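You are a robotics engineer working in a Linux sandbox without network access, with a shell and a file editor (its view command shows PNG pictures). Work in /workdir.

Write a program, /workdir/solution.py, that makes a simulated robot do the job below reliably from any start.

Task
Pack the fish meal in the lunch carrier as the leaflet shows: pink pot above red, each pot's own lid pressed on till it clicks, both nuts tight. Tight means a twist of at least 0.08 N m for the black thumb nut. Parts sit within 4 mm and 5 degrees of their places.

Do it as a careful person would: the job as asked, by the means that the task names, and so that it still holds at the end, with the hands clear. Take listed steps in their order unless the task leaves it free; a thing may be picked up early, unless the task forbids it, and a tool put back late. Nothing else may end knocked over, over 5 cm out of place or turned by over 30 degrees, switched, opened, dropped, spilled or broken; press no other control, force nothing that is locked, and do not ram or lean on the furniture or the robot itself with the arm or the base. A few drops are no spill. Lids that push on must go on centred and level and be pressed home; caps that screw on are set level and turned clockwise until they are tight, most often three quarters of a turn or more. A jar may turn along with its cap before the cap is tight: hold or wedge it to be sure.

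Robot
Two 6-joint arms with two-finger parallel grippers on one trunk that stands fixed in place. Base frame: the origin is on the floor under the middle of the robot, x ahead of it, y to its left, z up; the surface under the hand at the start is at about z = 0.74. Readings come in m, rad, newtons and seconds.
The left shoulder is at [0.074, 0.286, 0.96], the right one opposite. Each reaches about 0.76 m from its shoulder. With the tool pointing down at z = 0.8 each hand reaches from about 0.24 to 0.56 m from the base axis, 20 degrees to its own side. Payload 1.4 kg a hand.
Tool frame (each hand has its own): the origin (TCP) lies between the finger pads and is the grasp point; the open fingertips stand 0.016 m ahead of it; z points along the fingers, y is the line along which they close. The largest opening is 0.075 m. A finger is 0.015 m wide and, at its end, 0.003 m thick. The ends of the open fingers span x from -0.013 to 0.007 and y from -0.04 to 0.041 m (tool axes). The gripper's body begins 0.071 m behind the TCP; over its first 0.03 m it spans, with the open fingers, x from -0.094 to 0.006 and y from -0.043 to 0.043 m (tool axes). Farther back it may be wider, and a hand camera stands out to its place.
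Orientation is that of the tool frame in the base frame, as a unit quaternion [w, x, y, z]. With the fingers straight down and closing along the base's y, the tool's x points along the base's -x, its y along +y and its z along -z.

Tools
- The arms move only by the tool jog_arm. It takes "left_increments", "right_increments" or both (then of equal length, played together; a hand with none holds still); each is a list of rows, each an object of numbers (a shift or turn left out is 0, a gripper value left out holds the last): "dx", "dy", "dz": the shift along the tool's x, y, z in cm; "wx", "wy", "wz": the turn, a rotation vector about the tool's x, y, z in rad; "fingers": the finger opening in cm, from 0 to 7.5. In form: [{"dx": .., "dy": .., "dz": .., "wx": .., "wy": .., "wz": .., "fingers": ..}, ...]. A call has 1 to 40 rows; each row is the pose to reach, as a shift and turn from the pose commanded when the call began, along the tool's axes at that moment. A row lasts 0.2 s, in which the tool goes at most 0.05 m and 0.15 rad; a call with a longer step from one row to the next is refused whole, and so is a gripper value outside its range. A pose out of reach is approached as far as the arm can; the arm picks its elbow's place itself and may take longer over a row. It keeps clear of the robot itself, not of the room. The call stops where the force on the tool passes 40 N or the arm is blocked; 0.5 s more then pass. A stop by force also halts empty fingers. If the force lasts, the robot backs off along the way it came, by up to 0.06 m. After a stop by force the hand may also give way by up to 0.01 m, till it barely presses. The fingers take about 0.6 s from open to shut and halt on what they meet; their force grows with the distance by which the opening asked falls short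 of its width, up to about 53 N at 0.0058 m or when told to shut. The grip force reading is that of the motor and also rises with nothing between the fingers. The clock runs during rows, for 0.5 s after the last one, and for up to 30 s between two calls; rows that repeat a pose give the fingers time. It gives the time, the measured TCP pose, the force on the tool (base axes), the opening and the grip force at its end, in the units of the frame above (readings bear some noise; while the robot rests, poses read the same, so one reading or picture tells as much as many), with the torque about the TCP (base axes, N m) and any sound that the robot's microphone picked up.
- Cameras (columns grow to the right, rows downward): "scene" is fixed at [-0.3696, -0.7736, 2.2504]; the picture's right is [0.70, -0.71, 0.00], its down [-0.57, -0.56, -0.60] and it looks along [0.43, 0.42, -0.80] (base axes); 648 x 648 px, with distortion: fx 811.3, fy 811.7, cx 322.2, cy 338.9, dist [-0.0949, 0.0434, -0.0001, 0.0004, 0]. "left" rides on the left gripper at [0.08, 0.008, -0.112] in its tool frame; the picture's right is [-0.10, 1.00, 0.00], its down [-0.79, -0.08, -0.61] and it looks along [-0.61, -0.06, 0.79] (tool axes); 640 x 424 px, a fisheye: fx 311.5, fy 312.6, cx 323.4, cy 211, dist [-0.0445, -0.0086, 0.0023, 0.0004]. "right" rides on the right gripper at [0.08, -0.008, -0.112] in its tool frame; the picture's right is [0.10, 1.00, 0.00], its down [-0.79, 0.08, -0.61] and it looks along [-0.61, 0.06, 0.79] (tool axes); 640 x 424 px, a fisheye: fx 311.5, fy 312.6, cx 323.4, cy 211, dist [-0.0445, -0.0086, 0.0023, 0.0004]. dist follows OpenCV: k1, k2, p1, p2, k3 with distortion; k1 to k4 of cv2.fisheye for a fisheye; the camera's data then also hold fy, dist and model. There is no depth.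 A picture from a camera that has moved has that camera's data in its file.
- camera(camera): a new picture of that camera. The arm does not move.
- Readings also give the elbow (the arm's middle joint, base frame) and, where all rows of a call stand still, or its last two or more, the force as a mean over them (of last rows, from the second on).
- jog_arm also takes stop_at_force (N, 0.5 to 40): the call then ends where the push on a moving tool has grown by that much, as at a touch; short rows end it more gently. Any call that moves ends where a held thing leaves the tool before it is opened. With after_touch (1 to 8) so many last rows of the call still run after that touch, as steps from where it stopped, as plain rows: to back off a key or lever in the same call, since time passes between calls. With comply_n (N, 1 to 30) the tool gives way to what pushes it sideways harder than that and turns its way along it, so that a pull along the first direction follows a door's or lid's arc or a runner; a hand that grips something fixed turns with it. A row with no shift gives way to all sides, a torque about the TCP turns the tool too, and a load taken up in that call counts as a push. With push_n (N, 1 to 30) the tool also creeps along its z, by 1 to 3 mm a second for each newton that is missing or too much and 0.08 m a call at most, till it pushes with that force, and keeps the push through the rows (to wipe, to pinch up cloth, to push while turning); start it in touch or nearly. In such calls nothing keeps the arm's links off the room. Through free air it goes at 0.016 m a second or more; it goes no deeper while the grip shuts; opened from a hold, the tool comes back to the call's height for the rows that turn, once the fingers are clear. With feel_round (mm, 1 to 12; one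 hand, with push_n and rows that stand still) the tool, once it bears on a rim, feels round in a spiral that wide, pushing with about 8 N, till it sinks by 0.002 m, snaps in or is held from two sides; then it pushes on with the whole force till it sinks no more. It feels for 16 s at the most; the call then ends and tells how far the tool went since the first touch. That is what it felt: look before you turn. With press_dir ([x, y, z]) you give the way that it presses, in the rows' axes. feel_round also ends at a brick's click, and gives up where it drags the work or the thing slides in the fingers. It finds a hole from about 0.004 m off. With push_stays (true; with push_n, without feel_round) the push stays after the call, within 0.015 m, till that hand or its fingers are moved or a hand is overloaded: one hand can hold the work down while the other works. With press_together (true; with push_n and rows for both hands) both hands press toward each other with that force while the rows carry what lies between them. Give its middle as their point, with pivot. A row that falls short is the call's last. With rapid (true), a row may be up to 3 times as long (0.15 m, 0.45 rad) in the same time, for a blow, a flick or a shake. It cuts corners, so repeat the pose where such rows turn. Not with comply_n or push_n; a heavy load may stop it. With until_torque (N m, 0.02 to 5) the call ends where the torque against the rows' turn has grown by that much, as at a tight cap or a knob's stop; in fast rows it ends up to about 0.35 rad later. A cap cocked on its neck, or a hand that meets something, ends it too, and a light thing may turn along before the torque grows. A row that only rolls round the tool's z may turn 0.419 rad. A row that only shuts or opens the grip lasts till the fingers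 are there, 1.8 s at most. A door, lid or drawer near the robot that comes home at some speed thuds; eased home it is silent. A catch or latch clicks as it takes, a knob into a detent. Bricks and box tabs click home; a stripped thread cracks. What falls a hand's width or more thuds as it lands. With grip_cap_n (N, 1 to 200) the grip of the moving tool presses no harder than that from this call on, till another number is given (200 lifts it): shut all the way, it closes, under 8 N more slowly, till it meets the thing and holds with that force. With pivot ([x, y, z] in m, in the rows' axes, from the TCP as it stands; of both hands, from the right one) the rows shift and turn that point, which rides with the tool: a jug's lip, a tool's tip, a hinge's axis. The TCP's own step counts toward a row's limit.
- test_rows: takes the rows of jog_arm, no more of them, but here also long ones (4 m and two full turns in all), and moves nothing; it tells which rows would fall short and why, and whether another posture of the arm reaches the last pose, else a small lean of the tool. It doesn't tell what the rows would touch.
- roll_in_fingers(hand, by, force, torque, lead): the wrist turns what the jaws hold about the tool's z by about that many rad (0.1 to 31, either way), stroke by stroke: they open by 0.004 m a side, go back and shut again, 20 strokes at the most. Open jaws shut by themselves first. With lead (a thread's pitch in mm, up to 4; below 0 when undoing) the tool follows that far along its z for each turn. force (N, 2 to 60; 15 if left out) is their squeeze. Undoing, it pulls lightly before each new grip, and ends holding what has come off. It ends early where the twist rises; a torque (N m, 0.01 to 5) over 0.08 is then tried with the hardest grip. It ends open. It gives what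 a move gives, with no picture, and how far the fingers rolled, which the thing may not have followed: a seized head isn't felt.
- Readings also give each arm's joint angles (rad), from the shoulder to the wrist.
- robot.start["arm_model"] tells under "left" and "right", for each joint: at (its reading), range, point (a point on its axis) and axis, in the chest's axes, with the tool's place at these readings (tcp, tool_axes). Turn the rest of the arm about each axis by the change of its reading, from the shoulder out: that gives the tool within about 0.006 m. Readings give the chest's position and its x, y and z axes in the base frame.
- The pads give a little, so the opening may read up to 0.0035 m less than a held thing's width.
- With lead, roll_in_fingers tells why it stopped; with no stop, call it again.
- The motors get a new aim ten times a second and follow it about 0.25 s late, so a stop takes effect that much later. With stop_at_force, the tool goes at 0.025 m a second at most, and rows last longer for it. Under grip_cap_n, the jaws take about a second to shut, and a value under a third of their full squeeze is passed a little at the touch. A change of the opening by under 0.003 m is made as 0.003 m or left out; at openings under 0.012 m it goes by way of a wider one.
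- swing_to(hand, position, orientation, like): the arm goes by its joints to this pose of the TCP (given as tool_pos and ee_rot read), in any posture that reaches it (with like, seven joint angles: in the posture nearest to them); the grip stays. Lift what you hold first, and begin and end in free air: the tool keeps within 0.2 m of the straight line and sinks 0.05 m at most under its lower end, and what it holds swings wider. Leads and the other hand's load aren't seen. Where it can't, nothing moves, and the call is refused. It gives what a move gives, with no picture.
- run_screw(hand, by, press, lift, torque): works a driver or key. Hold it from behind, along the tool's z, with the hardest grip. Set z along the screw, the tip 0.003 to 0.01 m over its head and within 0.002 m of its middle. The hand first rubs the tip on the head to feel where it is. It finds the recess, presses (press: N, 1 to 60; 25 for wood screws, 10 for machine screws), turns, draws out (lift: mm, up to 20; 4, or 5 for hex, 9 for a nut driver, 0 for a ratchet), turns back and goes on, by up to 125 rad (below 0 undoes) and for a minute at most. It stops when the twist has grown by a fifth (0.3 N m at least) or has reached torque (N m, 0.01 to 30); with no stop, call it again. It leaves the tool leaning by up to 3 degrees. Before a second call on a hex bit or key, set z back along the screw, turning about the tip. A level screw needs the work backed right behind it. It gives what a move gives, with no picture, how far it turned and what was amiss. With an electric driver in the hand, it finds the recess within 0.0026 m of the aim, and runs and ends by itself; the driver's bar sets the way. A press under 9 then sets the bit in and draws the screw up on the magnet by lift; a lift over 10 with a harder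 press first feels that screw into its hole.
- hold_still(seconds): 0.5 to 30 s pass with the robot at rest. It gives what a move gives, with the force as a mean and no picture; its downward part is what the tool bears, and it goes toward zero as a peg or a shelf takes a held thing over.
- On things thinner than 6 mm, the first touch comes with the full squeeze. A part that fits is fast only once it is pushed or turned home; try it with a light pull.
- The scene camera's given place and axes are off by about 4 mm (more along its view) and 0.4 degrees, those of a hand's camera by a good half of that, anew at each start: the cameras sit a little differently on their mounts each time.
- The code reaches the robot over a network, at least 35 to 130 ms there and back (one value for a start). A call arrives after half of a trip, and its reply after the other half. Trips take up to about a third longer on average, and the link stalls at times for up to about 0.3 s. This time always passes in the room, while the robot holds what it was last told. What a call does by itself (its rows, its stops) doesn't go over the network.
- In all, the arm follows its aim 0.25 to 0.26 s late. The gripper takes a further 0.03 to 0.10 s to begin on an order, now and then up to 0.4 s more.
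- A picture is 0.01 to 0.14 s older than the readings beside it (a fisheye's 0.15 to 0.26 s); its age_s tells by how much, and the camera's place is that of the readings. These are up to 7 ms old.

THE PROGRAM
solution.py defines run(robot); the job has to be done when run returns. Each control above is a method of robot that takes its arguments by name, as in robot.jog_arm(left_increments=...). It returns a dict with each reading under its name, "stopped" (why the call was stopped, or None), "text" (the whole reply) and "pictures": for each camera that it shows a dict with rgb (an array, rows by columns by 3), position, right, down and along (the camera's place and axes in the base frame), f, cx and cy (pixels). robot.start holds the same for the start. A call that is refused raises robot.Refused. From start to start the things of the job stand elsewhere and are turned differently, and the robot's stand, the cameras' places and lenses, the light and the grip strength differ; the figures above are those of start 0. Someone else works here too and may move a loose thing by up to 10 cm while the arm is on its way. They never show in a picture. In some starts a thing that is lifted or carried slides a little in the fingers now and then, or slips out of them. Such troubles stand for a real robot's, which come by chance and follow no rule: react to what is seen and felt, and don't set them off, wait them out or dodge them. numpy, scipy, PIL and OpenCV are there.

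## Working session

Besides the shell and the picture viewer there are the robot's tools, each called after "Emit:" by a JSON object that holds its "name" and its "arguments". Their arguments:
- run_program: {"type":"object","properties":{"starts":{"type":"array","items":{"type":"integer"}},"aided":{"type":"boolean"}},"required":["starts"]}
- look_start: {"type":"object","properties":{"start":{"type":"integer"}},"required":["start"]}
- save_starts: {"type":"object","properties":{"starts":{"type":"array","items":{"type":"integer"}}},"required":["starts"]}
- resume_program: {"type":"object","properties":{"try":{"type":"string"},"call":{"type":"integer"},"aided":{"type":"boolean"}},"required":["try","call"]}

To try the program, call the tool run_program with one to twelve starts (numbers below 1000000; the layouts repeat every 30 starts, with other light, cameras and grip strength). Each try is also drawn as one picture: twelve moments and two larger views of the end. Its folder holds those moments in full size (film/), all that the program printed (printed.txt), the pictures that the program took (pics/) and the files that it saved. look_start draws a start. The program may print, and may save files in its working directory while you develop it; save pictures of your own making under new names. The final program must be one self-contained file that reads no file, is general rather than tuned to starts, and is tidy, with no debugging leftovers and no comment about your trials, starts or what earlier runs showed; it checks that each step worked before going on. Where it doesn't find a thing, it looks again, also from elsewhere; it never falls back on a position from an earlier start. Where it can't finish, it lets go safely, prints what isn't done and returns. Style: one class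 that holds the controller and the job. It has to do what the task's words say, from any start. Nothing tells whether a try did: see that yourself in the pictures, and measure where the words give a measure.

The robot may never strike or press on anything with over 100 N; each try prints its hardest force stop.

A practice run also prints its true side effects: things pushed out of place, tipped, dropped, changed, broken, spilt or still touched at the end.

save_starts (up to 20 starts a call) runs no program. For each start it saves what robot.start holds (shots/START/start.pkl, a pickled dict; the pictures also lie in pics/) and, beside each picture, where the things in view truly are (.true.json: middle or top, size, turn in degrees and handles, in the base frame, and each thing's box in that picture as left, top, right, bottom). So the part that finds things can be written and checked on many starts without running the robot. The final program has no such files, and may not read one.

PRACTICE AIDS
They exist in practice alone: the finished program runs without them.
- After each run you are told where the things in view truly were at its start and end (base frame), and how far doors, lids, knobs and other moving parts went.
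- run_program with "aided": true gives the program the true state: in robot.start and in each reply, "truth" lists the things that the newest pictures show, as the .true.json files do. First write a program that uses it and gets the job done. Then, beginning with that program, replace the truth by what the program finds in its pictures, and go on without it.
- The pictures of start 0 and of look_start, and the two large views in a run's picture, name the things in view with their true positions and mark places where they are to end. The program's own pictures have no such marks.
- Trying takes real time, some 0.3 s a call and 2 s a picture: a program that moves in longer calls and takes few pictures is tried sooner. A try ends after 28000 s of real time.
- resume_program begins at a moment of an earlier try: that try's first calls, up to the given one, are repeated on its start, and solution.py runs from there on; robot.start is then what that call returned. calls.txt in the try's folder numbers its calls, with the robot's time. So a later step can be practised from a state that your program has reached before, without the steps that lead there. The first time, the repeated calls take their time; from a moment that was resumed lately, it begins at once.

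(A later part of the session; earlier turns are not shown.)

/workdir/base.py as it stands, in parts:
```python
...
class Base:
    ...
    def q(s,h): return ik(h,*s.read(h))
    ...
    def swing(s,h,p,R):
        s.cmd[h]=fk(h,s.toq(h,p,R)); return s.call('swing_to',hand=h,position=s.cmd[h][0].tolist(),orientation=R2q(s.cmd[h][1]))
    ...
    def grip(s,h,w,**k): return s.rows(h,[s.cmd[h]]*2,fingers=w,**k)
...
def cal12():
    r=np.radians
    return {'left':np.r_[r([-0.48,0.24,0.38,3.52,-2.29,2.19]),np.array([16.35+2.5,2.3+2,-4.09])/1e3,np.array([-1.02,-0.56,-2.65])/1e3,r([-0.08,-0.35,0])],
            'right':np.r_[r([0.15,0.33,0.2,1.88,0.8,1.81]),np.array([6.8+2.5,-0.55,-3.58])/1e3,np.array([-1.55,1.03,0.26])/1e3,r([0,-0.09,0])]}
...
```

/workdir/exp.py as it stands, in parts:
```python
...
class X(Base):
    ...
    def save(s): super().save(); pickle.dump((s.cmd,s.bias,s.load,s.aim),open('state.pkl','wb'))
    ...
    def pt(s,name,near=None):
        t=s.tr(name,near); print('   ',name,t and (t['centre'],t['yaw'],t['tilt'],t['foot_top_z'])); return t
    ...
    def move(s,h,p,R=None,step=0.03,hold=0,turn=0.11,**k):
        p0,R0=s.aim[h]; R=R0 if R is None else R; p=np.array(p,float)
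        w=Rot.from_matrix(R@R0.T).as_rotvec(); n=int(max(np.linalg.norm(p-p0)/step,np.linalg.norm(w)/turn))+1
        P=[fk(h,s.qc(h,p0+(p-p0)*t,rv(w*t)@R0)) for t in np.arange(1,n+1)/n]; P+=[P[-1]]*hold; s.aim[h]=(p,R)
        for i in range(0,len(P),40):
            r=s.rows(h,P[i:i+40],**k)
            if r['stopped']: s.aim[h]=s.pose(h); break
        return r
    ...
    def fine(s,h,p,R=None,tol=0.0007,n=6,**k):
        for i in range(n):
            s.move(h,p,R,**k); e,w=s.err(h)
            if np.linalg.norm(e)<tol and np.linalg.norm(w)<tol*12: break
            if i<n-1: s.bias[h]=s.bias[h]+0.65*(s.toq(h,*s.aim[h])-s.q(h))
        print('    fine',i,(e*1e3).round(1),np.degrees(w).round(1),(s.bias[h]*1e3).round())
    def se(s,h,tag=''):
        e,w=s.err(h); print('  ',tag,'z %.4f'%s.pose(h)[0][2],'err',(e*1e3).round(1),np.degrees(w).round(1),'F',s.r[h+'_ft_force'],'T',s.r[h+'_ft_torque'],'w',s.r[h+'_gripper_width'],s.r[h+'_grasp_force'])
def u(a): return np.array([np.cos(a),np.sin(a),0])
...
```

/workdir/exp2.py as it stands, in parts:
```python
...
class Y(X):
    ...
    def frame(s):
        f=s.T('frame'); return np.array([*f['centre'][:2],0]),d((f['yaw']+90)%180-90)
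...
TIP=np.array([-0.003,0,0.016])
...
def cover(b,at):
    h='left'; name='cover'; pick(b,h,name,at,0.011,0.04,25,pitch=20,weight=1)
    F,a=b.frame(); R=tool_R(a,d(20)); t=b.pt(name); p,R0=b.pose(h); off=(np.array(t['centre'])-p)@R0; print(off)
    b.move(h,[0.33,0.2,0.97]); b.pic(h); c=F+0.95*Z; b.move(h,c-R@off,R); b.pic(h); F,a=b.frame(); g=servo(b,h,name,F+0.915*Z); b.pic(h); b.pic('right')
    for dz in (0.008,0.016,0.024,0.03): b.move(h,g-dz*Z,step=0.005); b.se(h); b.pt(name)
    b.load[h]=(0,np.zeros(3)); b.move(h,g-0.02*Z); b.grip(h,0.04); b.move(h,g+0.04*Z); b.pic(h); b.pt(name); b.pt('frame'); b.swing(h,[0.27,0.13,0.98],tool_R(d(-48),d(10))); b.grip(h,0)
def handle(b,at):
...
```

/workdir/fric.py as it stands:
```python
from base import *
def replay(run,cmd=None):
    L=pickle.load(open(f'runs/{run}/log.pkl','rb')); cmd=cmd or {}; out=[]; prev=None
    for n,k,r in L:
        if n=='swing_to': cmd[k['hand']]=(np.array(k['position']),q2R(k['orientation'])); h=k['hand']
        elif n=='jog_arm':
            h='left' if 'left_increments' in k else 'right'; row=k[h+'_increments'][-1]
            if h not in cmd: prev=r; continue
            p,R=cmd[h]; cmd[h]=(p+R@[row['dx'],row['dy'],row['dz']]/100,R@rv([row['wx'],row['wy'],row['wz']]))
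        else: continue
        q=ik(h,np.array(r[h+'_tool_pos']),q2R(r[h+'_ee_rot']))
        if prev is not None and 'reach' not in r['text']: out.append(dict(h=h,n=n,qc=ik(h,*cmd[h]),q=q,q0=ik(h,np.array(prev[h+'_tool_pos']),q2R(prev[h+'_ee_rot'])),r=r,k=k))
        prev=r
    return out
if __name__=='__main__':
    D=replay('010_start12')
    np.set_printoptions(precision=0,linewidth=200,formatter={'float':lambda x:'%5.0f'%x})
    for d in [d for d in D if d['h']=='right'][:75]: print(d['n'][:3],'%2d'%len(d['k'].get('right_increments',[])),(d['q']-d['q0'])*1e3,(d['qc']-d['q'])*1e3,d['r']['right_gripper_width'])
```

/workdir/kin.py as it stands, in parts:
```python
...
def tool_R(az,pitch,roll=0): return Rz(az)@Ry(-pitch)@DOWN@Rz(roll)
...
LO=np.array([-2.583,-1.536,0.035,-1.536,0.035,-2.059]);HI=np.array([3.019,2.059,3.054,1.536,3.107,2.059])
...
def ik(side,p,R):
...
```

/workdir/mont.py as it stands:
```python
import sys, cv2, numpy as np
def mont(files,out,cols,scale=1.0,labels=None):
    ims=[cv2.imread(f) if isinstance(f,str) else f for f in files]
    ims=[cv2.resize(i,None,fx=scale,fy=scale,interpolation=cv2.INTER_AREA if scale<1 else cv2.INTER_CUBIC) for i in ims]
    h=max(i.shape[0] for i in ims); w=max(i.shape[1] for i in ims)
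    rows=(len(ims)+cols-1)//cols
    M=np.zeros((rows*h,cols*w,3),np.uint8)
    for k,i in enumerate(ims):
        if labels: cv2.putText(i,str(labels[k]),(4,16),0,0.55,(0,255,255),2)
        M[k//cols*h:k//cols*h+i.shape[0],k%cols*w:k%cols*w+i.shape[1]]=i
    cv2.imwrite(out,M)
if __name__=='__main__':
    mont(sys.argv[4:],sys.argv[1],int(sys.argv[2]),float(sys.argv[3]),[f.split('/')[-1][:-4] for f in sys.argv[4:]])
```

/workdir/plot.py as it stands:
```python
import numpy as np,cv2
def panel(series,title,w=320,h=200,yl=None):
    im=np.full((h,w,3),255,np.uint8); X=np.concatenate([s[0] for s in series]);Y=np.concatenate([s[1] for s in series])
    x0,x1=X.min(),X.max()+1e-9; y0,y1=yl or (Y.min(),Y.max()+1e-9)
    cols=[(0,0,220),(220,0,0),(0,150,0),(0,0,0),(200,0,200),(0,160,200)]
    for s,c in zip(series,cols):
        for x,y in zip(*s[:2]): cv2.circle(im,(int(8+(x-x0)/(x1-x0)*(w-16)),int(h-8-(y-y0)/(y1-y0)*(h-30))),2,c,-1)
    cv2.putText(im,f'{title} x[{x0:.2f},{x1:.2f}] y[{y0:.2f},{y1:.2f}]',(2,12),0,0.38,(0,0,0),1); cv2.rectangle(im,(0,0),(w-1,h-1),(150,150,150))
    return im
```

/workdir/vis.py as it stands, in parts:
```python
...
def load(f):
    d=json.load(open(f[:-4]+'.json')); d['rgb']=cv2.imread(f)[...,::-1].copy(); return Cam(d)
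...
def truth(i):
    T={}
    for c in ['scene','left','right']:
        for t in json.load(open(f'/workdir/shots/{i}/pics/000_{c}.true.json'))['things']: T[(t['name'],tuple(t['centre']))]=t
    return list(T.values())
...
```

Emit:
{"name": "run_program", "arguments": {"starts": [12,0]}}

```text
start 12: the program ran to its end; ended at 152 s after 155 calls; force stops 0; side effects: none; picture: runs/013_start12/film.png
truly, at the start (base frame, m): carrier frame middle [0.463, -0.008, 0.833], turned 177.0 degrees; rice tier middle [0.472, 0.404, 0.769], turned -49.0 degrees; cup tier middle [0.462, 0.263, 0.769], turned -49.0 degrees; cup tier middle [0.313, 0.416, 0.769], turned -49.0 degrees; red dip pot middle [0.507, -0.303, 0.76], turned -90.0 degrees; yellow dip pot middle [0.606, -0.275, 0.756], turned -162.0 degrees; pink dip pot middle [0.462, -0.37, 0.76], turned -90.0 degrees; green dip pot middle [0.462, -0.237, 0.76], turned -90.0 degrees; round carrier cover middle [0.303, 0.274, 0.754], turned -94.0 degrees; carrier handle middle [0.277, -0.23, 0.765], turned -90.0 degrees; red dip lid middle [0.367, -0.237, 0.749], turned -90.0 degrees; yellow dip lid middle [0.367, -0.37, 0.749], turned -90.0 degrees; pink dip lid middle [0.412, -0.17, 0.749], turned -90.0 degrees; green dip lid middle [0.412, -0.303, 0.749], turned -90.0 degrees; black thumb nut middle [0.196, -0.247, 0.747], turned -157.0 degrees; black thumb nut middle [0.257, -0.37, 0.751], turned -90.0 degrees
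truly, at the end (base frame, m): carrier frame middle [0.463, -0.008, 0.833], turned 177.0 degrees; rice tier middle [0.472, 0.404, 0.769], turned -49.0 degrees; cup tier middle [0.462, 0.263, 0.769], turned -49.0 degrees; cup tier middle [0.313, 0.416, 0.769], turned -49.0 degrees; red dip pot middle [0.507, -0.303, 0.76], turned -90.0 degrees; yellow dip pot middle [0.606, -0.275, 0.756], turned -162.0 degrees; pink dip pot middle [0.462, -0.37, 0.76], turned -90.0 degrees; green dip pot middle [0.462, -0.237, 0.76], turned -90.0 degrees; round carrier cover middle [0.303, 0.274, 0.754], turned -94.0 degrees; carrier handle middle [0.277, -0.23, 0.765], turned -90.0 degrees; red dip lid middle [0.367, -0.237, 0.749], turned -90.0 degrees; yellow dip lid middle [0.367, -0.37, 0.749], turned -90.0 degrees; pink dip lid middle [0.412, -0.17, 0.749], turned -90.0 degrees; green dip lid middle [0.412, -0.303, 0.749], turned -90.0 degrees; black thumb nut middle [0.196, -0.247, 0.747], turned -157.0 degrees; black thumb nut middle [0.257, -0.37, 0.751], turned -90.0 degrees
{'stopped': None, 'text': "right hand would fall short: row 2 (row 2: the arm would meet the robot's body; short by 0.078 m and 0.0 rad; no clear posture reaches the last pose from here; it does with the tool turned by [-0.07, 0.524, 0.0] rad about the base axes)", 'right hand would fall short': "row 2 (row 2: the arm would meet the robot's body; short by 0.078 m and 0.0 rad; no clear posture reaches the last pose from here; it does with the tool turned by [-0.07, 0.524, 0.0] rad about the base axes)", 'pictures': {}}
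real 270.08453583717346

start 0: the program ran to its end; ended at 171 s after 155 calls; force stops 0; side effects: none; picture: runs/013_start0/film.png
truly, at the start (base frame, m): carrier frame middle [0.461, 0.009, 0.833], turned -172.0 degrees; rice tier middle [0.511, 0.416, 0.769], turned -47.0 degrees; cup tier middle [0.507, 0.274, 0.769], turned -47.0 degrees; cup tier middle [0.351, 0.421, 0.769], turned -47.0 degrees; red dip pot middle [0.55, -0.298, 0.76], turned -89.0 degrees; yellow dip pot middle [0.547, -0.165, 0.76], turned -89.0 degrees; pink dip pot middle [0.494, -0.377, 0.76], turned -122.0 degrees; green dip pot middle [0.504, -0.233, 0.76], turned -89.0 degrees; round carrier cover middle [0.347, 0.279, 0.754], turned -92.0 degrees; carrier handle middle [0.319, -0.231, 0.765], turned -89.0 degrees; red dip lid middle [0.409, -0.235, 0.749], turned -89.0 degrees; yellow dip lid middle [0.412, -0.368, 0.749], turned -89.0 degrees; pink dip lid middle [0.452, -0.167, 0.749], turned -89.0 degrees; green dip lid middle [0.455, -0.3, 0.749], turned -89.0 degrees; black thumb nut middle [0.335, -0.375, 0.751], turned 131.0 degrees; black thumb nut middle [0.368, -0.295, 0.751], turned -72.0 degrees
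truly, at the end (base frame, m): carrier frame middle [0.461, 0.009, 0.833], turned -172.0 degrees; rice tier middle [0.511, 0.416, 0.769], turned -47.0 degrees; cup tier middle [0.507, 0.274, 0.769], turned -47.0 degrees; cup tier middle [0.351, 0.421, 0.769], turned -47.0 degrees; red dip pot middle [0.55, -0.298, 0.76], turned -89.0 degrees; yellow dip pot middle [0.547, -0.165, 0.76], turned -89.0 degrees; pink dip pot middle [0.494, -0.377, 0.76], turned -122.0 degrees; green dip pot middle [0.504, -0.233, 0.76], turned -89.0 degrees; round carrier cover middle [0.347, 0.279, 0.754], turned -92.0 degrees; carrier handle middle [0.319, -0.231, 0.765], turned -89.0 degrees; red dip lid middle [0.409, -0.235, 0.749], turned -89.0 degrees; yellow dip lid middle [0.412, -0.368, 0.749], turned -89.0 degrees; pink dip lid middle [0.452, -0.167, 0.749], turned -89.0 degrees; green dip lid middle [0.455, -0.3, 0.749], turned -89.0 degrees; black thumb nut middle [0.335, -0.375, 0.751], turned 131.0 degrees; black thumb nut middle [0.368, -0.295, 0.751], turned -72.0 degrees
{'stopped': None, 'text': "right hand would fall short: row 2 (row 2: the arm would meet the robot's body; short by 0.078 m and 0.0 rad; no clear posture reaches the last pose from here; it does with the tool turned by [-0.07, 0.524, 0.0] rad about the base axes)", 'right hand would fall short': "row 2 (row 2: the arm would meet the robot's body; short by 0.078 m and 0.0 rad; no clear posture reaches the last pose from here; it does with the tool turned by [-0.07, 0.524, 0.0] rad about the base axes)", 'pictures': {}}
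real 288.83300375938416
```

```bash
cd /workdir && python3 - <<'EOF'
from fric import *
from plot import panel
from mont import mont
ims=[]
for run in ('013_start12','013_start0'):
    D=replay(run); A=D[:60]
    qc=np.array([d['qc'] for d in D]); q=np.array([d['q'] for d in D]); e=(qc-q)*1e3
    for j in range(6): ims.append(panel([((qc[:15,j]-qc[0,j])*1e3,e[:15,j]),((qc[15:45,j]-qc[0,j])*1e3,e[15:45,j]),((qc[45:60,j]-qc[0,j])*1e3,e[45:60,j])],f'j{j}',yl=(-15,15)))
    for j in range(6): ims.append(panel([((qc[60:75,j]-qc[0,j])*1e3,e[60:75,j]),((qc[75:90,j]-qc[0,j])*1e3,e[75:90,j])],f'z j{j}',yl=(-15,15)))
    for j in range(6): ims.append(panel([((q[90::2,j]-q[89:-1:2,j])*1e3,e[90::2,j]),((q[90::2,j]-q[89:-1:2,j])*1e3,e[91::2,j])],f'rnd j{j}',yl=(-15,15)))
    print(e[90::2].mean(0),e[90::2].std(0),e[91::2].mean(0),e[91::2].std(0))
    L=pickle.load(open(f'runs/{run}/log.pkl','rb'))
    for n,k,r in L[:4]+L[94:103]: print(n,r['t'],r['right_tool_pos'],r['right_joint angles'])
mont(ims,'tmp/m.png',6)
EOF
```

```text
[ 1.7342  0.7599 -1.4628 -0.3641  0.7713  0.9555] [3.7204 6.6744 6.0592 4.7944 3.604  3.1093] [-0.2596  0.2189 -0.2537 -2.1288 -0.6209  0.0388] [1.1263 1.9575 3.107  2.8379 1.764  1.7583]
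swing_to 1.0 [0.4007, -0.2485, 0.8989] [0.148, 0.152, 0.0, 1.991, 0.627, 1.571, 0.007]
hold_still 2.5 [0.3998, -0.2493, 0.899] [0.148, 0.145, 0.0, 2.0, 0.621, 1.573, 0.007]
hold_still 4.1 [0.3998, -0.2493, 0.899] [0.148, 0.145, 0.0, 2.0, 0.621, 1.573, 0.007]
hold_still 5.6 [0.3998, -0.2493, 0.899] [0.148, 0.145, 0.0, 2.0, 0.621, 1.573, 0.007]
jog_arm 74.0 [0.3975, -0.2479, 0.8972] [0.148, 0.143, 0.0, 2.009, 0.62, 1.566, 0.01]
hold_still 75.3 [0.3975, -0.248, 0.8972] [0.148, 0.143, 0.0, 2.009, 0.62, 1.564, 0.01]
jog_arm 77.2 [0.3945, -0.2478, 0.8974] [0.15, 0.138, 0.0, 2.012, 0.627, 1.566, 0.016]
jog_arm 78.0 [0.405, -0.2395, 0.8984] [0.168, 0.152, 0.0, 1.998, 0.593, 1.56, 0.005]
hold_still 79.2 [0.405, -0.2394, 0.8982] [0.168, 0.154, 0.0, 1.998, 0.595, 1.562, 0.005]
jog_arm 81.2 [0.4079, -0.2374, 0.8993] [0.173, 0.161, 0.0, 1.986, 0.595, 1.562, 0.009]
jog_arm 81.9 [0.4125, -0.2622, 0.9067] [0.103, 0.145, 0.0, 1.976, 0.609, 1.564, 0.002]
hold_still 83.2 [0.4125, -0.2622, 0.9065] [0.103, 0.145, 0.0, 1.976, 0.607, 1.564, 0.002]
jog_arm 85.1 [0.4123, -0.2634, 0.9095] [0.099, 0.138, 0.0, 1.974, 0.613, 1.562, -0.002]
[ 0.18    0.1051 -1.6554 -0.0569  0.1656  0.1069] [2.5858 6.7541 6.1144 6.6303 3.5271 2.7211] [-0.3564 -0.2715 -0.7612 -1.6492  0.0709  0.914 ] [1.6039 2.5482 3.3584 2.0754 2.0743 1.6667]
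swing_to 1.1 [0.4007, -0.2488, 0.8992] [0.148, 0.148, 0.0, 1.995, 0.623, 1.571, 0.005]
hold_still 2.7 [0.4004, -0.2494, 0.8984] [0.148, 0.148, 0.0, 1.998, 0.621, 1.573, 0.007]
hold_still 4.3 [0.4004, -0.2494, 0.8984] [0.148, 0.148, 0.0, 1.998, 0.621, 1.573, 0.007]
hold_still 6.0 [0.4004, -0.2495, 0.8984] [0.148, 0.148, 0.0, 1.998, 0.621, 1.573, 0.007]
jog_arm 85.6 [0.3957, -0.2486, 0.8961] [0.148, 0.14, 0.0, 2.016, 0.618, 1.566, 0.014]
hold_still 87.0 [0.3957, -0.2487, 0.896] [0.147, 0.14, 0.0, 2.016, 0.618, 1.566, 0.012]
jog_arm 89.0 [0.3946, -0.2477, 0.8963] [0.15, 0.141, 0.0, 2.014, 0.625, 1.564, 0.012]
jog_arm 89.9 [0.4061, -0.2382, 0.8992] [0.173, 0.159, 0.0, 1.986, 0.604, 1.564, 0.01]
hold_still 91.2 [0.4062, -0.2381, 0.8994] [0.173, 0.159, 0.0, 1.986, 0.604, 1.564, 0.009]
jog_arm 93.3 [0.4072, -0.2371, 0.8984] [0.175, 0.161, 0.0, 1.988, 0.595, 1.562, 0.005]
jog_arm 94.2 [0.4117, -0.2626, 0.9058] [0.099, 0.141, 0.0, 1.984, 0.6, 1.559, 0.0]
hold_still 95.5 [0.4117, -0.2624, 0.9058] [0.101, 0.141, 0.0, 1.984, 0.602, 1.56, 0.0]
jog_arm 97.6 [0.4126, -0.263, 0.9077] [0.099, 0.138, 0.0, 1.981, 0.604, 1.56, -0.003]
```

View /workdir/tmp/m.png

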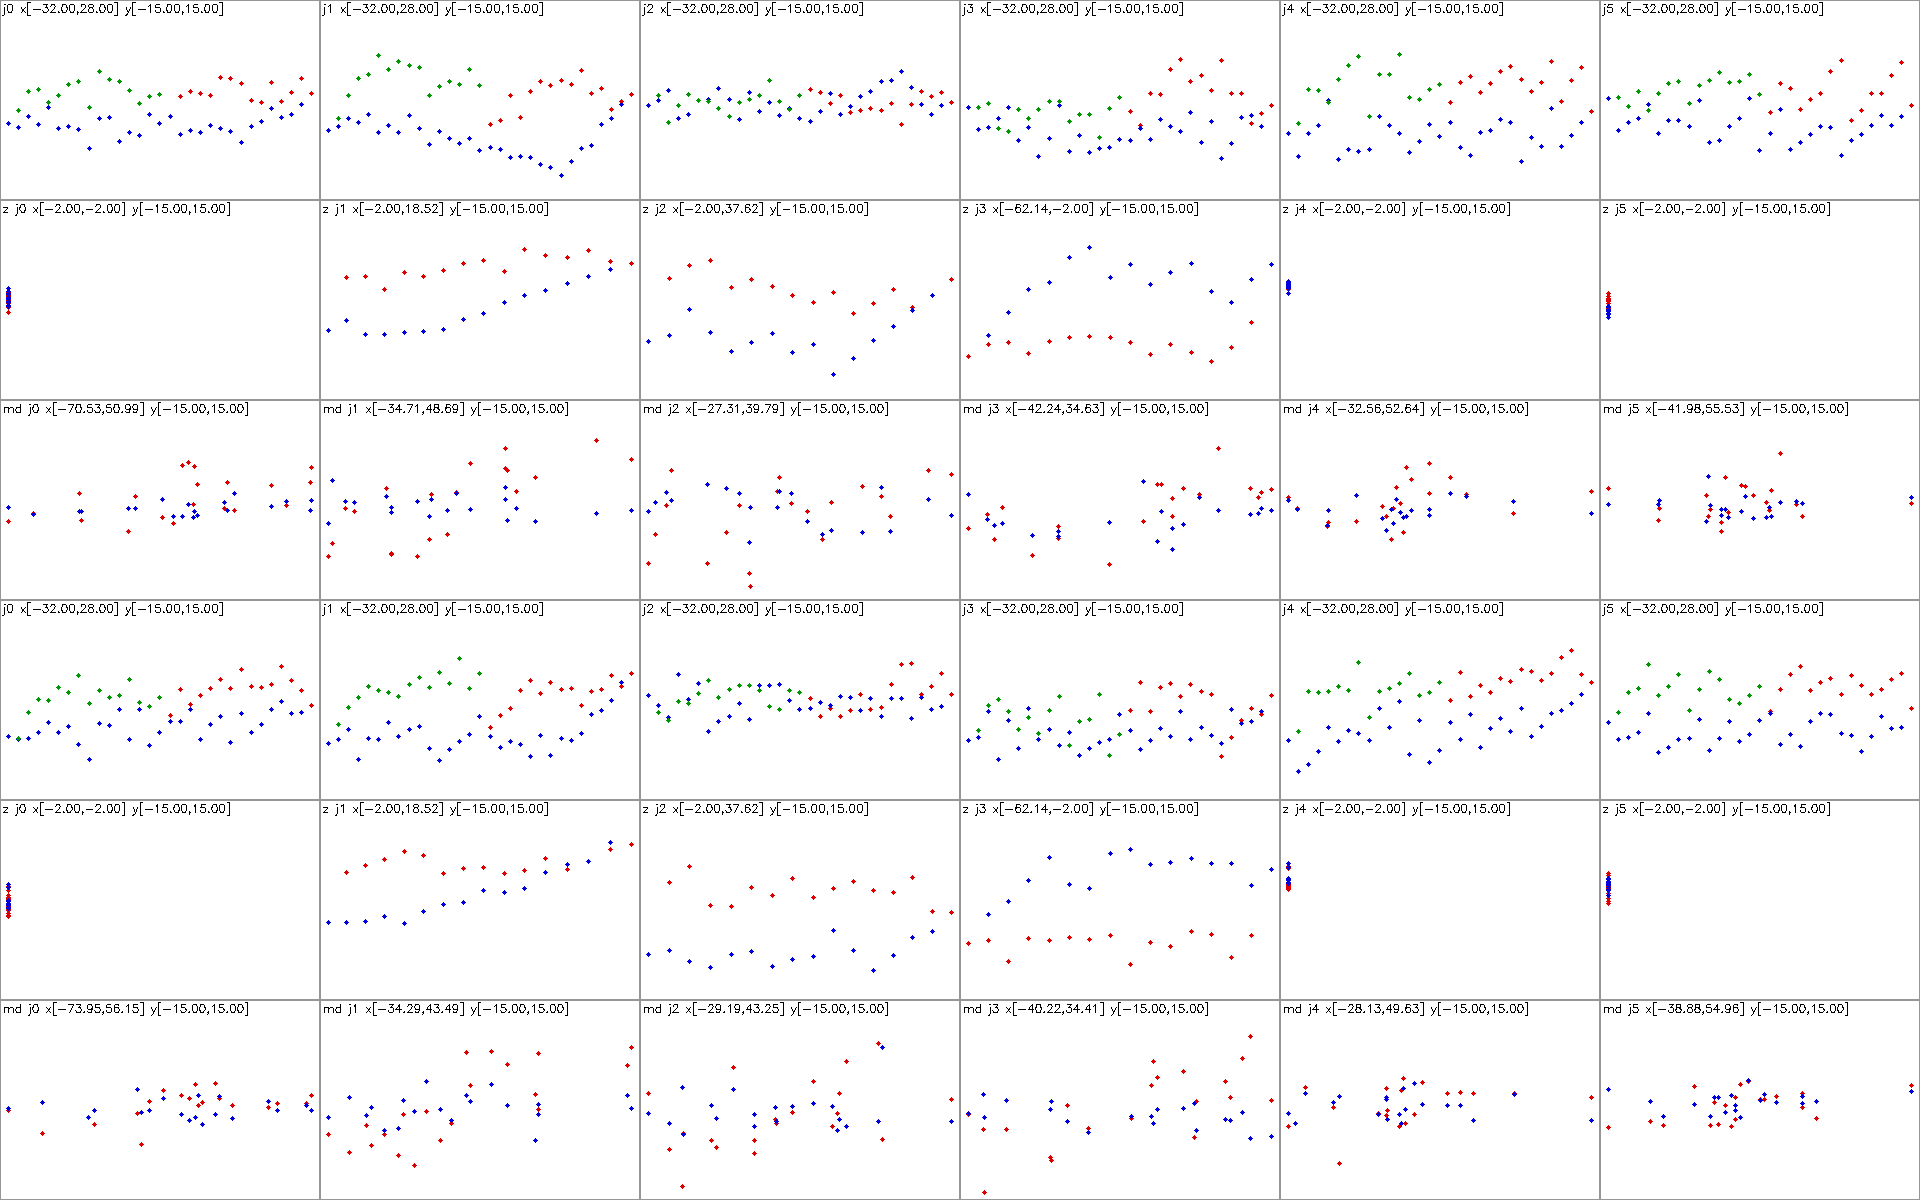

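```bash
cd /workdir && python3 - <<'EOF'
from fric import *
np.set_printoptions(linewidth=220,formatter={'float':lambda x:'%5.1f'%x})
for run in ('013_start12','013_start0'):
    D=replay(run); E=np.array([(fk('right',d['qc'])[0]-fk('right',d['q'])[0])*1e3 for d in D]); T=np.diff([d['r']['t'] for d in D])
    print('zstair');print(E[60:90].T); print(T[60:89])
    print('rnd'); print(E[90::2].T); print('dither'); print(E[91::2].T)
EOF
```

```text
zstair
[[ -1.3  -0.9  -0.5   0.4  -0.3   0.4   0.3   0.5   0.0   1.1   0.7   0.4   0.8   0.3   0.0   0.0   0.1   0.2   0.7   0.8   1.4   1.0   1.0   0.8   0.9   1.1   1.1   0.2   0.7   0.4]
 [  0.1  -0.5  -0.2   0.0  -0.2   0.1   0.0  -0.2  -0.2  -0.7  -0.5  -0.5   0.1  -0.1  -0.4   0.3  -0.1  -0.3   0.2   0.0   0.0   0.2  -0.2   0.2  -0.1  -0.5  -0.0   0.7  -0.5  -0.1]
 [ -3.0  -3.5  -2.9  -2.6  -2.8  -2.7  -2.8  -2.6  -2.5  -2.7  -2.8  -3.3  -2.9  -2.9  -3.4  -2.5  -1.5  -0.5   0.5   1.5   2.6   2.0   2.6   2.4   2.9   3.3   2.7   1.7   2.0   2.7]]
[  0.8   0.7   0.8   0.7   0.8   0.7   0.8   0.7   0.8   0.7   0.8   0.7   0.8   0.7   0.8   0.7   0.8   0.7   0.8   0.7   0.8   0.7   0.8   0.7   0.8   0.7   0.8   0.7   0.8]
rnd
[[ -2.4   2.5   0.9  -1.0   4.3  -0.7  -1.3   2.9  -0.4  -0.7   0.7   3.9  -1.5   1.8  -0.3   1.2   0.5  -0.8   0.6  -2.1]
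 [  0.2   2.0  -1.0   1.5   1.5  -0.3   2.4   1.4   2.6  -0.0   0.2   1.5  -0.3  -0.1  -0.5  -0.5   2.1  -0.7  -1.3   1.2]
 [ -0.1   0.7   2.8  -2.9   2.6   0.4  -1.1  -0.5  -2.5   1.9  -0.2   0.2   0.9  -0.1   0.4  -0.7   1.6   0.3  -0.5   0.7]]
dither
[[  0.6  -0.4   1.1   1.2   1.5   1.6   0.9   0.0   0.4   0.3  -0.2   0.5   1.9   0.5   1.0  -0.1   0.4  -0.5   0.2   0.5]
 [  0.1  -0.1   0.2   0.4  -0.6   0.2  -0.6   0.2   0.3  -0.2   0.1   0.8   0.5   0.3   0.2   0.7  -0.1  -0.2  -0.2   0.1]
 [ -0.3  -0.2   0.0   0.1   1.1   0.9   0.3  -1.1  -0.3  -0.3  -1.1   0.5  -0.0   0.5   0.5  -0.5   0.8   0.7   0.6  -0.2]]
zstair
[[ -0.6  -0.6   0.6   0.4   0.0   0.4   0.5   0.3   0.0  -0.5   0.0   0.1   0.1   1.0   1.0   0.9   1.0   1.2   1.2   1.4   0.5   0.5   0.6   1.7   0.8   0.9   1.8   1.4   1.8   1.4]
 [  0.1   0.1   0.1  -0.0  -0.1   0.3  -1.0  -0.7  -0.9  -1.1  -0.9  -0.5  -0.5  -0.5   0.2   0.4  -0.1   0.0   0.0  -0.2  -0.5  -0.5  -0.1  -0.2  -0.4  -0.1  -0.3   0.5  -0.2  -0.5]
 [ -3.0  -4.0  -2.5  -3.0  -3.6  -2.2  -3.1  -2.5  -2.6  -3.1  -3.3  -2.6  -3.6  -2.8  -3.0  -2.4  -1.1  -0.2   0.8   0.9   0.2   1.1   1.9   2.5   2.1   2.9   3.2   3.2   2.9   3.0]]
[  0.9   0.9   0.8   0.9   0.9   0.8   0.9   1.1   0.8   0.9   0.8   0.9   0.9   0.9   0.8   0.9   0.8   0.9   0.8   0.9   0.9   0.8   1.0   0.8   0.9   0.9   0.9   0.9   0.9]
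rnd
[[ -0.6   1.4   1.7  -1.4   1.9  -0.5  -2.1   2.4  -0.1   0.6  -0.1   1.9  -1.8   2.2  -0.4   1.9   2.9   0.3   1.6  -1.7]
 [  0.9   0.7  -0.6   0.6   0.0  -1.3   0.8   0.2   1.8   0.1   0.3   0.6   0.2  -1.1  -1.8   1.1   0.8   0.6  -1.4  -0.0]
 [  1.0  -0.1   3.7   0.4   1.6   0.3  -2.5  -0.5  -2.3   1.0   0.3  -0.9   1.6   0.2   1.7  -1.1   3.7   1.6  -1.0   0.3]]
dither
[[  0.5   0.3   0.8  -1.7  -0.2   1.7   0.8   0.4   1.4   1.2   1.1   1.1   0.8  -0.5   0.4   0.7   1.0   1.2   1.5   0.8]
 [ -0.0  -0.4  -0.2  -0.1  -0.7  -0.4  -0.2   0.9  -0.3   0.2   0.6   0.4  -0.3   0.6  -0.4  -0.1   0.2   0.3  -0.0  -0.0]
 [  0.8   0.7   1.8  -0.8   0.5  -0.2  -0.3   0.8   0.2  -0.2   1.0   0.6   0.2  -0.7   0.5  -0.7   0.8   0.9   0.8   0.9]]
```

```bash
cd /workdir
cat > solution.py <<'EOF'
import sys; sys.path.insert(0,'/workdir')
from base import *
import re
def run(robot):
    b=Base(robot); h='right'; d=np.radians
    b.swing(h,[0.36,-0.28,0.9],tool_R(0,0.1)); p0,R0=b.cmd[h]
    def row(p,R):
        return dict(zip(('dx','dy','dz','wx','wy','wz'),map(float,(*((np.array(p)-p0)@R0*100),*Rot.from_matrix(R0.T@R).as_rotvec()))))
    for y,z in ((-0.25,0.76),(-0.1,0.76),(-0.42,0.76),(-0.25,0.85),(-0.1,0.95)):
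      for pit in (-15,0,12,22):
        out=[]
        for hd in (-90,-45,0,45,90,135):
            R=tool_R(d(hd),d(pit)); t=robot.test_rows(right_increments=[row([0.34,y,z],R),row([0.10,y,z],R)])['text']
            m=re.search(r'row 2: (.*?); short by ([\d.]+) m and ([\d.]+)',t)
            out.append(('1' if 'row 1' in t else ' ')+(('B' if 'body' in m[1] else 'x')+'%.3f/%.2f'%(0.1+float(m[2]),float(m[3])) if m else t[:30]))
        print(y,z,'%3d'%pit,out)
    print(t)
EOF
```

```text
(no output)
```

Emit:
{"name": "run_program", "arguments": {"starts": [12]}}

```text
start 12: the program ran to its end; ended at 6 s after 121 calls; force stops 0; side effects: none; picture: runs/014_start12/film.png
truly, at the start (base frame, m): carrier frame middle [0.463, -0.008, 0.833], turned 177.0 degrees; rice tier middle [0.472, 0.404, 0.769], turned -49.0 degrees; cup tier middle [0.462, 0.263, 0.769], turned -49.0 degrees; cup tier middle [0.313, 0.416, 0.769], turned -49.0 degrees; red dip pot middle [0.507, -0.303, 0.76], turned -90.0 degrees; yellow dip pot middle [0.606, -0.275, 0.756], turned -162.0 degrees; pink dip pot middle [0.462, -0.37, 0.76], turned -90.0 degrees; green dip pot middle [0.462, -0.237, 0.76], turned -90.0 degrees; round carrier cover middle [0.303, 0.274, 0.754], turned -94.0 degrees; carrier handle middle [0.277, -0.23, 0.765], turned -90.0 degrees; red dip lid middle [0.367, -0.237, 0.749], turned -90.0 degrees; yellow dip lid middle [0.367, -0.37, 0.749], turned -90.0 degrees; pink dip lid middle [0.412, -0.17, 0.749], turned -90.0 degrees; green dip lid middle [0.412, -0.303, 0.749], turned -90.0 degrees; black thumb nut middle [0.196, -0.247, 0.747], turned -157.0 degrees; black thumb nut middle [0.257, -0.37, 0.751], turned -90.0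 degrees
truly, at the end (base frame, m): carrier frame middle [0.463, -0.008, 0.833], turned 177.0 degrees; rice tier middle [0.472, 0.404, 0.769], turned -49.0 degrees; cup tier middle [0.462, 0.263, 0.769], turned -49.0 degrees; cup tier middle [0.313, 0.416, 0.769], turned -49.0 degrees; red dip pot middle [0.507, -0.303, 0.76], turned -90.0 degrees; yellow dip pot middle [0.606, -0.275, 0.756], turned -162.0 degrees; pink dip pot middle [0.462, -0.37, 0.76], turned -90.0 degrees; green dip pot middle [0.462, -0.237, 0.76], turned -90.0 degrees; round carrier cover middle [0.303, 0.274, 0.754], turned -94.0 degrees; carrier handle middle [0.277, -0.23, 0.765], turned -90.0 degrees; red dip lid middle [0.367, -0.237, 0.749], turned -90.0 degrees; yellow dip lid middle [0.367, -0.37, 0.749], turned -90.0 degrees; pink dip lid middle [0.412, -0.17, 0.749], turned -90.0 degrees; green dip lid middle [0.412, -0.303, 0.749], turned -90.0 degrees; black thumb nut middle [0.196, -0.247, 0.747], turned -157.0 degrees; black thumb nut middle [0.257, -0.37, 0.751], turned -90.0 degrees
/0.00', ' B0.227/0.00', ' B0.275/0.00']
-0.25 0.76  12 [' B0.227/0.00', ' B0.263/0.00', ' B0.289/0.00', ' B0.251/0.00', ' B0.227/0.00', '1right hand would fall short: r']
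-0.25 0.76  22 [' B0.227/0.00', ' B0.276/0.00', ' B0.305/0.00', ' B0.263/0.00', ' B0.227/0.00', '1right hand would fall short: r']
-0.1 0.76 -15 [' x0.280/0.00', ' B0.202/0.00', ' B0.162/0.00', ' x0.314/0.00', '1right hand would fall short: r', '1right hand would fall short: r']
-0.1 0.76   0 [' x0.337/0.02', ' B0.213/0.00', ' B0.172/0.00', ' x0.216/0.00', ' x0.262/0.00', ' x0.281/0.00']
-0.1 0.76  12 ['1right hand would fall short: r', ' B0.263/0.00', ' B0.290/0.00', ' B0.251/0.00', ' B0.227/0.00', ' B0.265/0.00']
-0.1 0.76  22 ['1right hand would fall short: r', ' B0.276/0.00', ' B0.304/0.00', ' B0.263/0.00', ' B0.227/0.00', ' B0.256/0.00']
-0.42 0.76 -15 [' B0.225/0.00', ' B0.163/0.00', ' B0.161/0.00', ' B0.204/0.00', ' B0.227/0.00', '1right hand would fall short: r']
-0.42 0.76   0 [' B0.227/0.00', ' B0.187/0.00', ' B0.172/0.00', ' B0.214/0.00', ' B0.227/0.00', '1right hand would fall short: r']
-0.42 0.76  12 [' B0.227/0.00', ' B0.263/0.00', ' B0.289/0.00', ' B0.222/0.00', ' x0.269/0.00', '1right hand would fall short: r']
-0.42 0.76  22 [' B0.227/0.00', ' B0.276/0.00', ' B0.305/0.00', ' B0.229/0.00', ' x0.341/0.00', '1right hand would fall short: r']
-0.25 0.85 -15 [' B0.211/0.00', ' B0.201/0.00', ' B0.185/0.00', ' B0.201/0.00', ' B0.211/0.00', ' B0.225/0.00']
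-0.25 0.85   0 [' B0.208/0.00', ' B0.201/0.00', ' B0.217/0.00', ' B0.201/0.00', ' B0.208/0.00', ' B0.214/0.00']
-0.25 0.85  12 [' B0.208/0.00', ' B0.202/0.00', ' B0.244/0.00', ' B0.202/0.00', ' B0.208/0.00', '1right hand would fall short: r']
-0.25 0.85  22 [' x0.208/0.00', ' B0.204/0.00', ' B0.251/0.00', ' B0.204/0.00', ' B0.208/0.00', '1right hand would fall short: r']
-0.1 0.95 -15 [' x0.280/0.00', ' every row is in reach', '1right hand would fall short: r', '1right hand would fall short: r', '1right hand would fall short: r', '1right hand would fall short: r']
-0.1 0.95   0 [' x0.337/0.02', ' every row is in reach', ' x0.265/0.00', ' x0.318/0.00', '1right hand would fall short: r', '1right hand would fall short: r']
-0.1 0.95  12 ['1right hand would fall short: r', ' x0.114/0.00', ' x0.301/0.00', ' x0.313/0.00', ' x0.322/0.00', ' x0.329/0.00']
-0.1 0.95  22 ['1right hand would fall short: r', ' x0.341/0.02', ' x0.332/0.00', ' every row is in reach', ' every row is in reach', ' every row is in reach']
every row is in reach
```

```bash
cd /workdir && cat runs/014_start12/printed.txt
```

```text
-0.25 0.76 -15 [' B0.227/0.00', ' B0.202/0.00', ' B0.162/0.00', ' B0.204/0.00', ' B0.227/0.00', ' B0.286/0.00']
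-0.25 0.76   0 [' B0.227/0.00', ' B0.213/0.00', ' B0.203/0.00', ' B0.214/0.00', ' B0.227/0.00', ' B0.275/0.00']
-0.25 0.76  12 [' B0.227/0.00', ' B0.263/0.00', ' B0.289/0.00', ' B0.251/0.00', ' B0.227/0.00', '1right hand would fall short: r']
-0.25 0.76  22 [' B0.227/0.00', ' B0.276/0.00', ' B0.305/0.00', ' B0.263/0.00', ' B0.227/0.00', '1right hand would fall short: r']
-0.1 0.76 -15 [' x0.280/0.00', ' B0.202/0.00', ' B0.162/0.00', ' x0.314/0.00', '1right hand would fall short: r', '1right hand would fall short: r']
-0.1 0.76   0 [' x0.337/0.02', ' B0.213/0.00', ' B0.172/0.00', ' x0.216/0.00', ' x0.262/0.00', ' x0.281/0.00']
-0.1 0.76  12 ['1right hand would fall short: r', ' B0.263/0.00', ' B0.290/0.00', ' B0.251/0.00', ' B0.227/0.00', ' B0.265/0.00']
-0.1 0.76  22 ['1right hand would fall short: r', ' B0.276/0.00', ' B0.304/0.00', ' B0.263/0.00', ' B0.227/0.00', ' B0.256/0.00']
-0.42 0.76 -15 [' B0.225/0.00', ' B0.163/0.00', ' B0.161/0.00', ' B0.204/0.00', ' B0.227/0.00', '1right hand would fall short: r']
-0.42 0.76   0 [' B0.227/0.00', ' B0.187/0.00', ' B0.172/0.00', ' B0.214/0.00', ' B0.227/0.00', '1right hand would fall short: r']
-0.42 0.76  12 [' B0.227/0.00', ' B0.263/0.00', ' B0.289/0.00', ' B0.222/0.00', ' x0.269/0.00', '1right hand would fall short: r']
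-0.42 0.76  22 [' B0.227/0.00', ' B0.276/0.00', ' B0.305/0.00', ' B0.229/0.00', ' x0.341/0.00', '1right hand would fall short: r']
-0.25 0.85 -15 [' B0.211/0.00', ' B0.201/0.00', ' B0.185/0.00', ' B0.201/0.00', ' B0.211/0.00', ' B0.225/0.00']
-0.25 0.85   0 [' B0.208/0.00', ' B0.201/0.00', ' B0.217/0.00', ' B0.201/0.00', ' B0.208/0.00', ' B0.214/0.00']
-0.25 0.85  12 [' B0.208/0.00', ' B0.202/0.00', ' B0.244/0.00', ' B0.202/0.00', ' B0.208/0.00', '1right hand would fall short: r']
-0.25 0.85  22 [' x0.208/0.00', ' B0.204/0.00', ' B0.251/0.00', ' B0.204/0.00', ' B0.208/0.00', '1right hand would fall short: r']
-0.1 0.95 -15 [' x0.280/0.00', ' every row is in reach', '1right hand would fall short: r', '1right hand would fall short: r', '1right hand would fall short: r', '1right hand would fall short: r']
-0.1 0.95   0 [' x0.337/0.02', ' every row is in reach', ' x0.265/0.00', ' x0.318/0.00', '1right hand would fall short: r', '1right hand would fall short: r']
-0.1 0.95  12 ['1right hand would fall short: r', ' x0.114/0.00', ' x0.301/0.00', ' x0.313/0.00', ' x0.322/0.00', ' x0.329/0.00']
-0.1 0.95  22 ['1right hand would fall short: r', ' x0.341/0.02', ' x0.332/0.00', ' every row is in reach', ' every row is in reach', ' every row is in reach']
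every row is in reach
```

```bash
cd /workdir
python3 - <<'EOF'
from kin import *
from vis import truth
d=np.radians
for z in (0.775,0.80,0.85,0.92,0.96,1.0):
    out=[]
    for pit in (0,5,10,15,22,30,40,45,50,55,60,70):
        r=[x for x in np.arange(0.2,0.85,0.002) if (lambda q: q is not None and min((q-LO).min(),(HI-q).min())>0.0 and q[2]>0.24+0.1)(ik('right',np.array([0.06+x,-0.3,z]),tool_R(0,d(pit))))]
        out.append('%d:%.3f'%(pit,max(r)) if r else '-')
    print(z,*out)
for i in range(20):
    T=truth(i); o=[]
    for t in T:
        c=t['centre']; s=1 if ('tier' in t['name'] or 'cover' in t['name']) else -1
        if 'frame' in t['name']: o.append('F%.2f,%.2f,%d'%(c[0],c[1],t['yaw']%180)); continue
        if 'tray' in t['name'] or 'leaf' in t['name']: continue
        r=np.hypot(c[0]-0.06,c[1]-0.3*s)
        if r>0.55 or c[0]<0.29: o.append('%s(%.3f,%.3f|%.2f)'%(t['name'].replace(' dip','').replace('black thumb ','').replace('carrier ','').replace('round ',''),c[0],c[1],r))
    print(i,len(T),*o)
EOF
```

```text
0.775 0:0.488 5:0.508 10:0.530 15:0.550 22:0.580 30:0.614 40:0.654 45:0.674 50:0.690 55:0.706 60:0.720 70:0.742
0.8 0:0.484 5:0.504 10:0.526 15:0.548 22:0.578 30:0.612 40:0.652 45:0.672 50:0.690 55:0.706 60:0.720 70:0.744
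0.85 0:0.474 5:0.494 10:0.516 15:0.536 22:0.568 30:0.602 40:0.646 45:0.666 50:0.684 55:0.702 60:0.718 70:0.746
0.92 0:0.440 5:0.468 10:0.490 15:0.512 22:0.544 30:0.580 40:0.626 45:0.648 50:0.668 55:0.688 60:0.706 70:0.738
0.96 0:0.406 5:0.440 10:0.468 15:0.494 22:0.524 30:0.562 40:0.610 45:0.632 50:0.654 55:0.676 60:0.696 70:0.730
1.0 0:0.354 5:0.398 10:0.434 15:0.466 22:0.502 30:0.540 40:0.590 45:0.614 50:0.638 55:0.660 60:0.682 70:0.718
0 16 F0.46,0.01,8
1 16 F0.54,0.01,3 yellow pot(0.607,-0.170|0.56)
2 16 F0.55,-0.03,88 yellow pot(0.760,-0.256|0.70) green pot(0.609,-0.238|0.55) nut(0.633,-0.399|0.58)
3 16 F0.57,0.02,84 pink pot(0.592,-0.445|0.55)
4 16 F0.54,0.02,60 yellow pot(0.612,-0.219|0.56) pink pot(0.624,-0.435|0.58)
5 16 F0.42,-0.03,169 handle(0.266,-0.262|0.21) nut(0.225,-0.285|0.17) nut(0.225,-0.356|0.17)
6 16 F0.57,-0.03,28 rice tier(0.613,0.352|0.56) cup tier(0.617,0.211|0.56) red pot(0.684,-0.375|0.63) yellow pot(0.657,-0.220|0.60) green pot(0.677,-0.290|0.62)
7 16 F0.52,-0.07,90 red pot(0.612,-0.321|0.55) yellow pot(0.733,-0.313|0.67) nut(0.603,-0.402|0.55)
8 16 F0.55,-0.04,65 yellow pot(0.607,-0.220|0.55) pink pot(0.628,-0.426|0.58)
9 16 F0.48,0.09,94 handle(0.277,-0.130|0.28) nut(0.209,-0.152|0.21)
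10 16 F0.53,0.07,116 yellow pot(0.627,-0.103|0.60) nut(0.626,-0.192|0.58)
11 16 F0.52,-0.11,99 yellow pot(0.663,-0.423|0.62) nut(0.274,-0.482|0.28)
12 16 F0.46,-0.01,177 handle(0.277,-0.230|0.23) nut(0.196,-0.247|0.15) nut(0.257,-0.370|0.21)
13 16 F0.46,0.05,84 handle(0.277,-0.180|0.25) nut(0.243,-0.351|0.19)
14 16 F0.41,-0.11,3 yellow pot(0.615,-0.334|0.56) handle(0.277,-0.330|0.22) nut(0.262,-0.501|0.28)
15 16 F0.50,0.07,61 yellow pot(0.740,-0.233|0.68) handle(0.281,-0.179|0.25)
16 16 F0.42,0.04,146 yellow pot(0.658,-0.248|0.60) handle(0.277,-0.230|0.23) nut(0.254,-0.393|0.22)
17 16 F0.52,0.06,50 yellow pot(0.595,-0.112|0.57) nut(0.634,-0.189|0.58)
18 16 F0.42,0.12,60 handle(0.277,-0.130|0.28) nut(0.255,-0.250|0.20)
19 16 F0.56,0.05,126 red pot(0.622,-0.206|0.57) yellow pot(0.602,-0.126|0.57)
```

```bash
cd /workdir && grep -n swing runs/012_start12/calls.txt | tail -3; cat >> exp2.py <<'EOF'
def press(b,col,drag=0):
    h='right'; name=col+' dip lid'; F,a=b.frame(); hd=a+np.pi/2; R=tool_R(hd,d(22)); t=b.pt(name)
    g=np.array([*t['centre'][:2],0.880])-R@[-0.003,0,0.019]; b.move(h,g+0.03*Z,R); b.fine(h,g+0.01*Z); b.pic(h); b.move(h,g); b.se(h); b.pt(name)
    if drag:
        b.load[h]=(-3,TIP); b.move(h,g); b.se(h); b.pt(name); g=g-drag*u(hd); b.move(h,g,step=0.002); b.se(h); b.pt(name)
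    for f in (8,16,20,24,28,32):
        b.load[h]=(-f,TIP); r=b.move(h,g,hold=1); b.se(h,f); b.pt(name)
        if 'snap' in r['text']: break
    b.load[h]=(0,np.zeros(3)); b.move(h,g); b.move(h,g+0.04*Z); b.pic(h); b.pt(name); b.pt('frame')
EOF
sed -i "s/pick(b,h,name,at,0.011,0.04,25,pitch=20,weight=1)/pick(b,h,name,at,0.011,0.04,25,pitch=15,hd=-50,weight=1)/; s/F,a=b.frame(); R=tool_R(a,d(20)); t=b.pt(name)/F,a=b.frame(); R=tool_R(a,d(15)); t=b.pt(name)/" exp2.py
cat > solution.py <<'EOF'
import sys; sys.path.insert(0,'/workdir')
from exp2 import *
def run(robot):
  b=Y(robot,cal12())
  try:
    b.swing('left',[0.3,0.25,0.97],tool_R(d(-30),d(10)))
    b.swing('right',[0.33,-0.05,0.95],tool_R(d(45),d(22))); b.grip('right',0,grip_cap_n=200); b.pic('right')
    press(b,'green'); press(b,'pink',0.005)
    b.move('right',[0.27,-0.14,0.97],tool_R(d(45),d(12)))
    cover(b,[0.303,0.274])
    handle(b,[0.277,-0.23])
  finally: b.save()
EOF
```

```text
471:471 408.2 s swing_to
509:509 441.5 s swing_to
510:510 442.6 s swing_to
```

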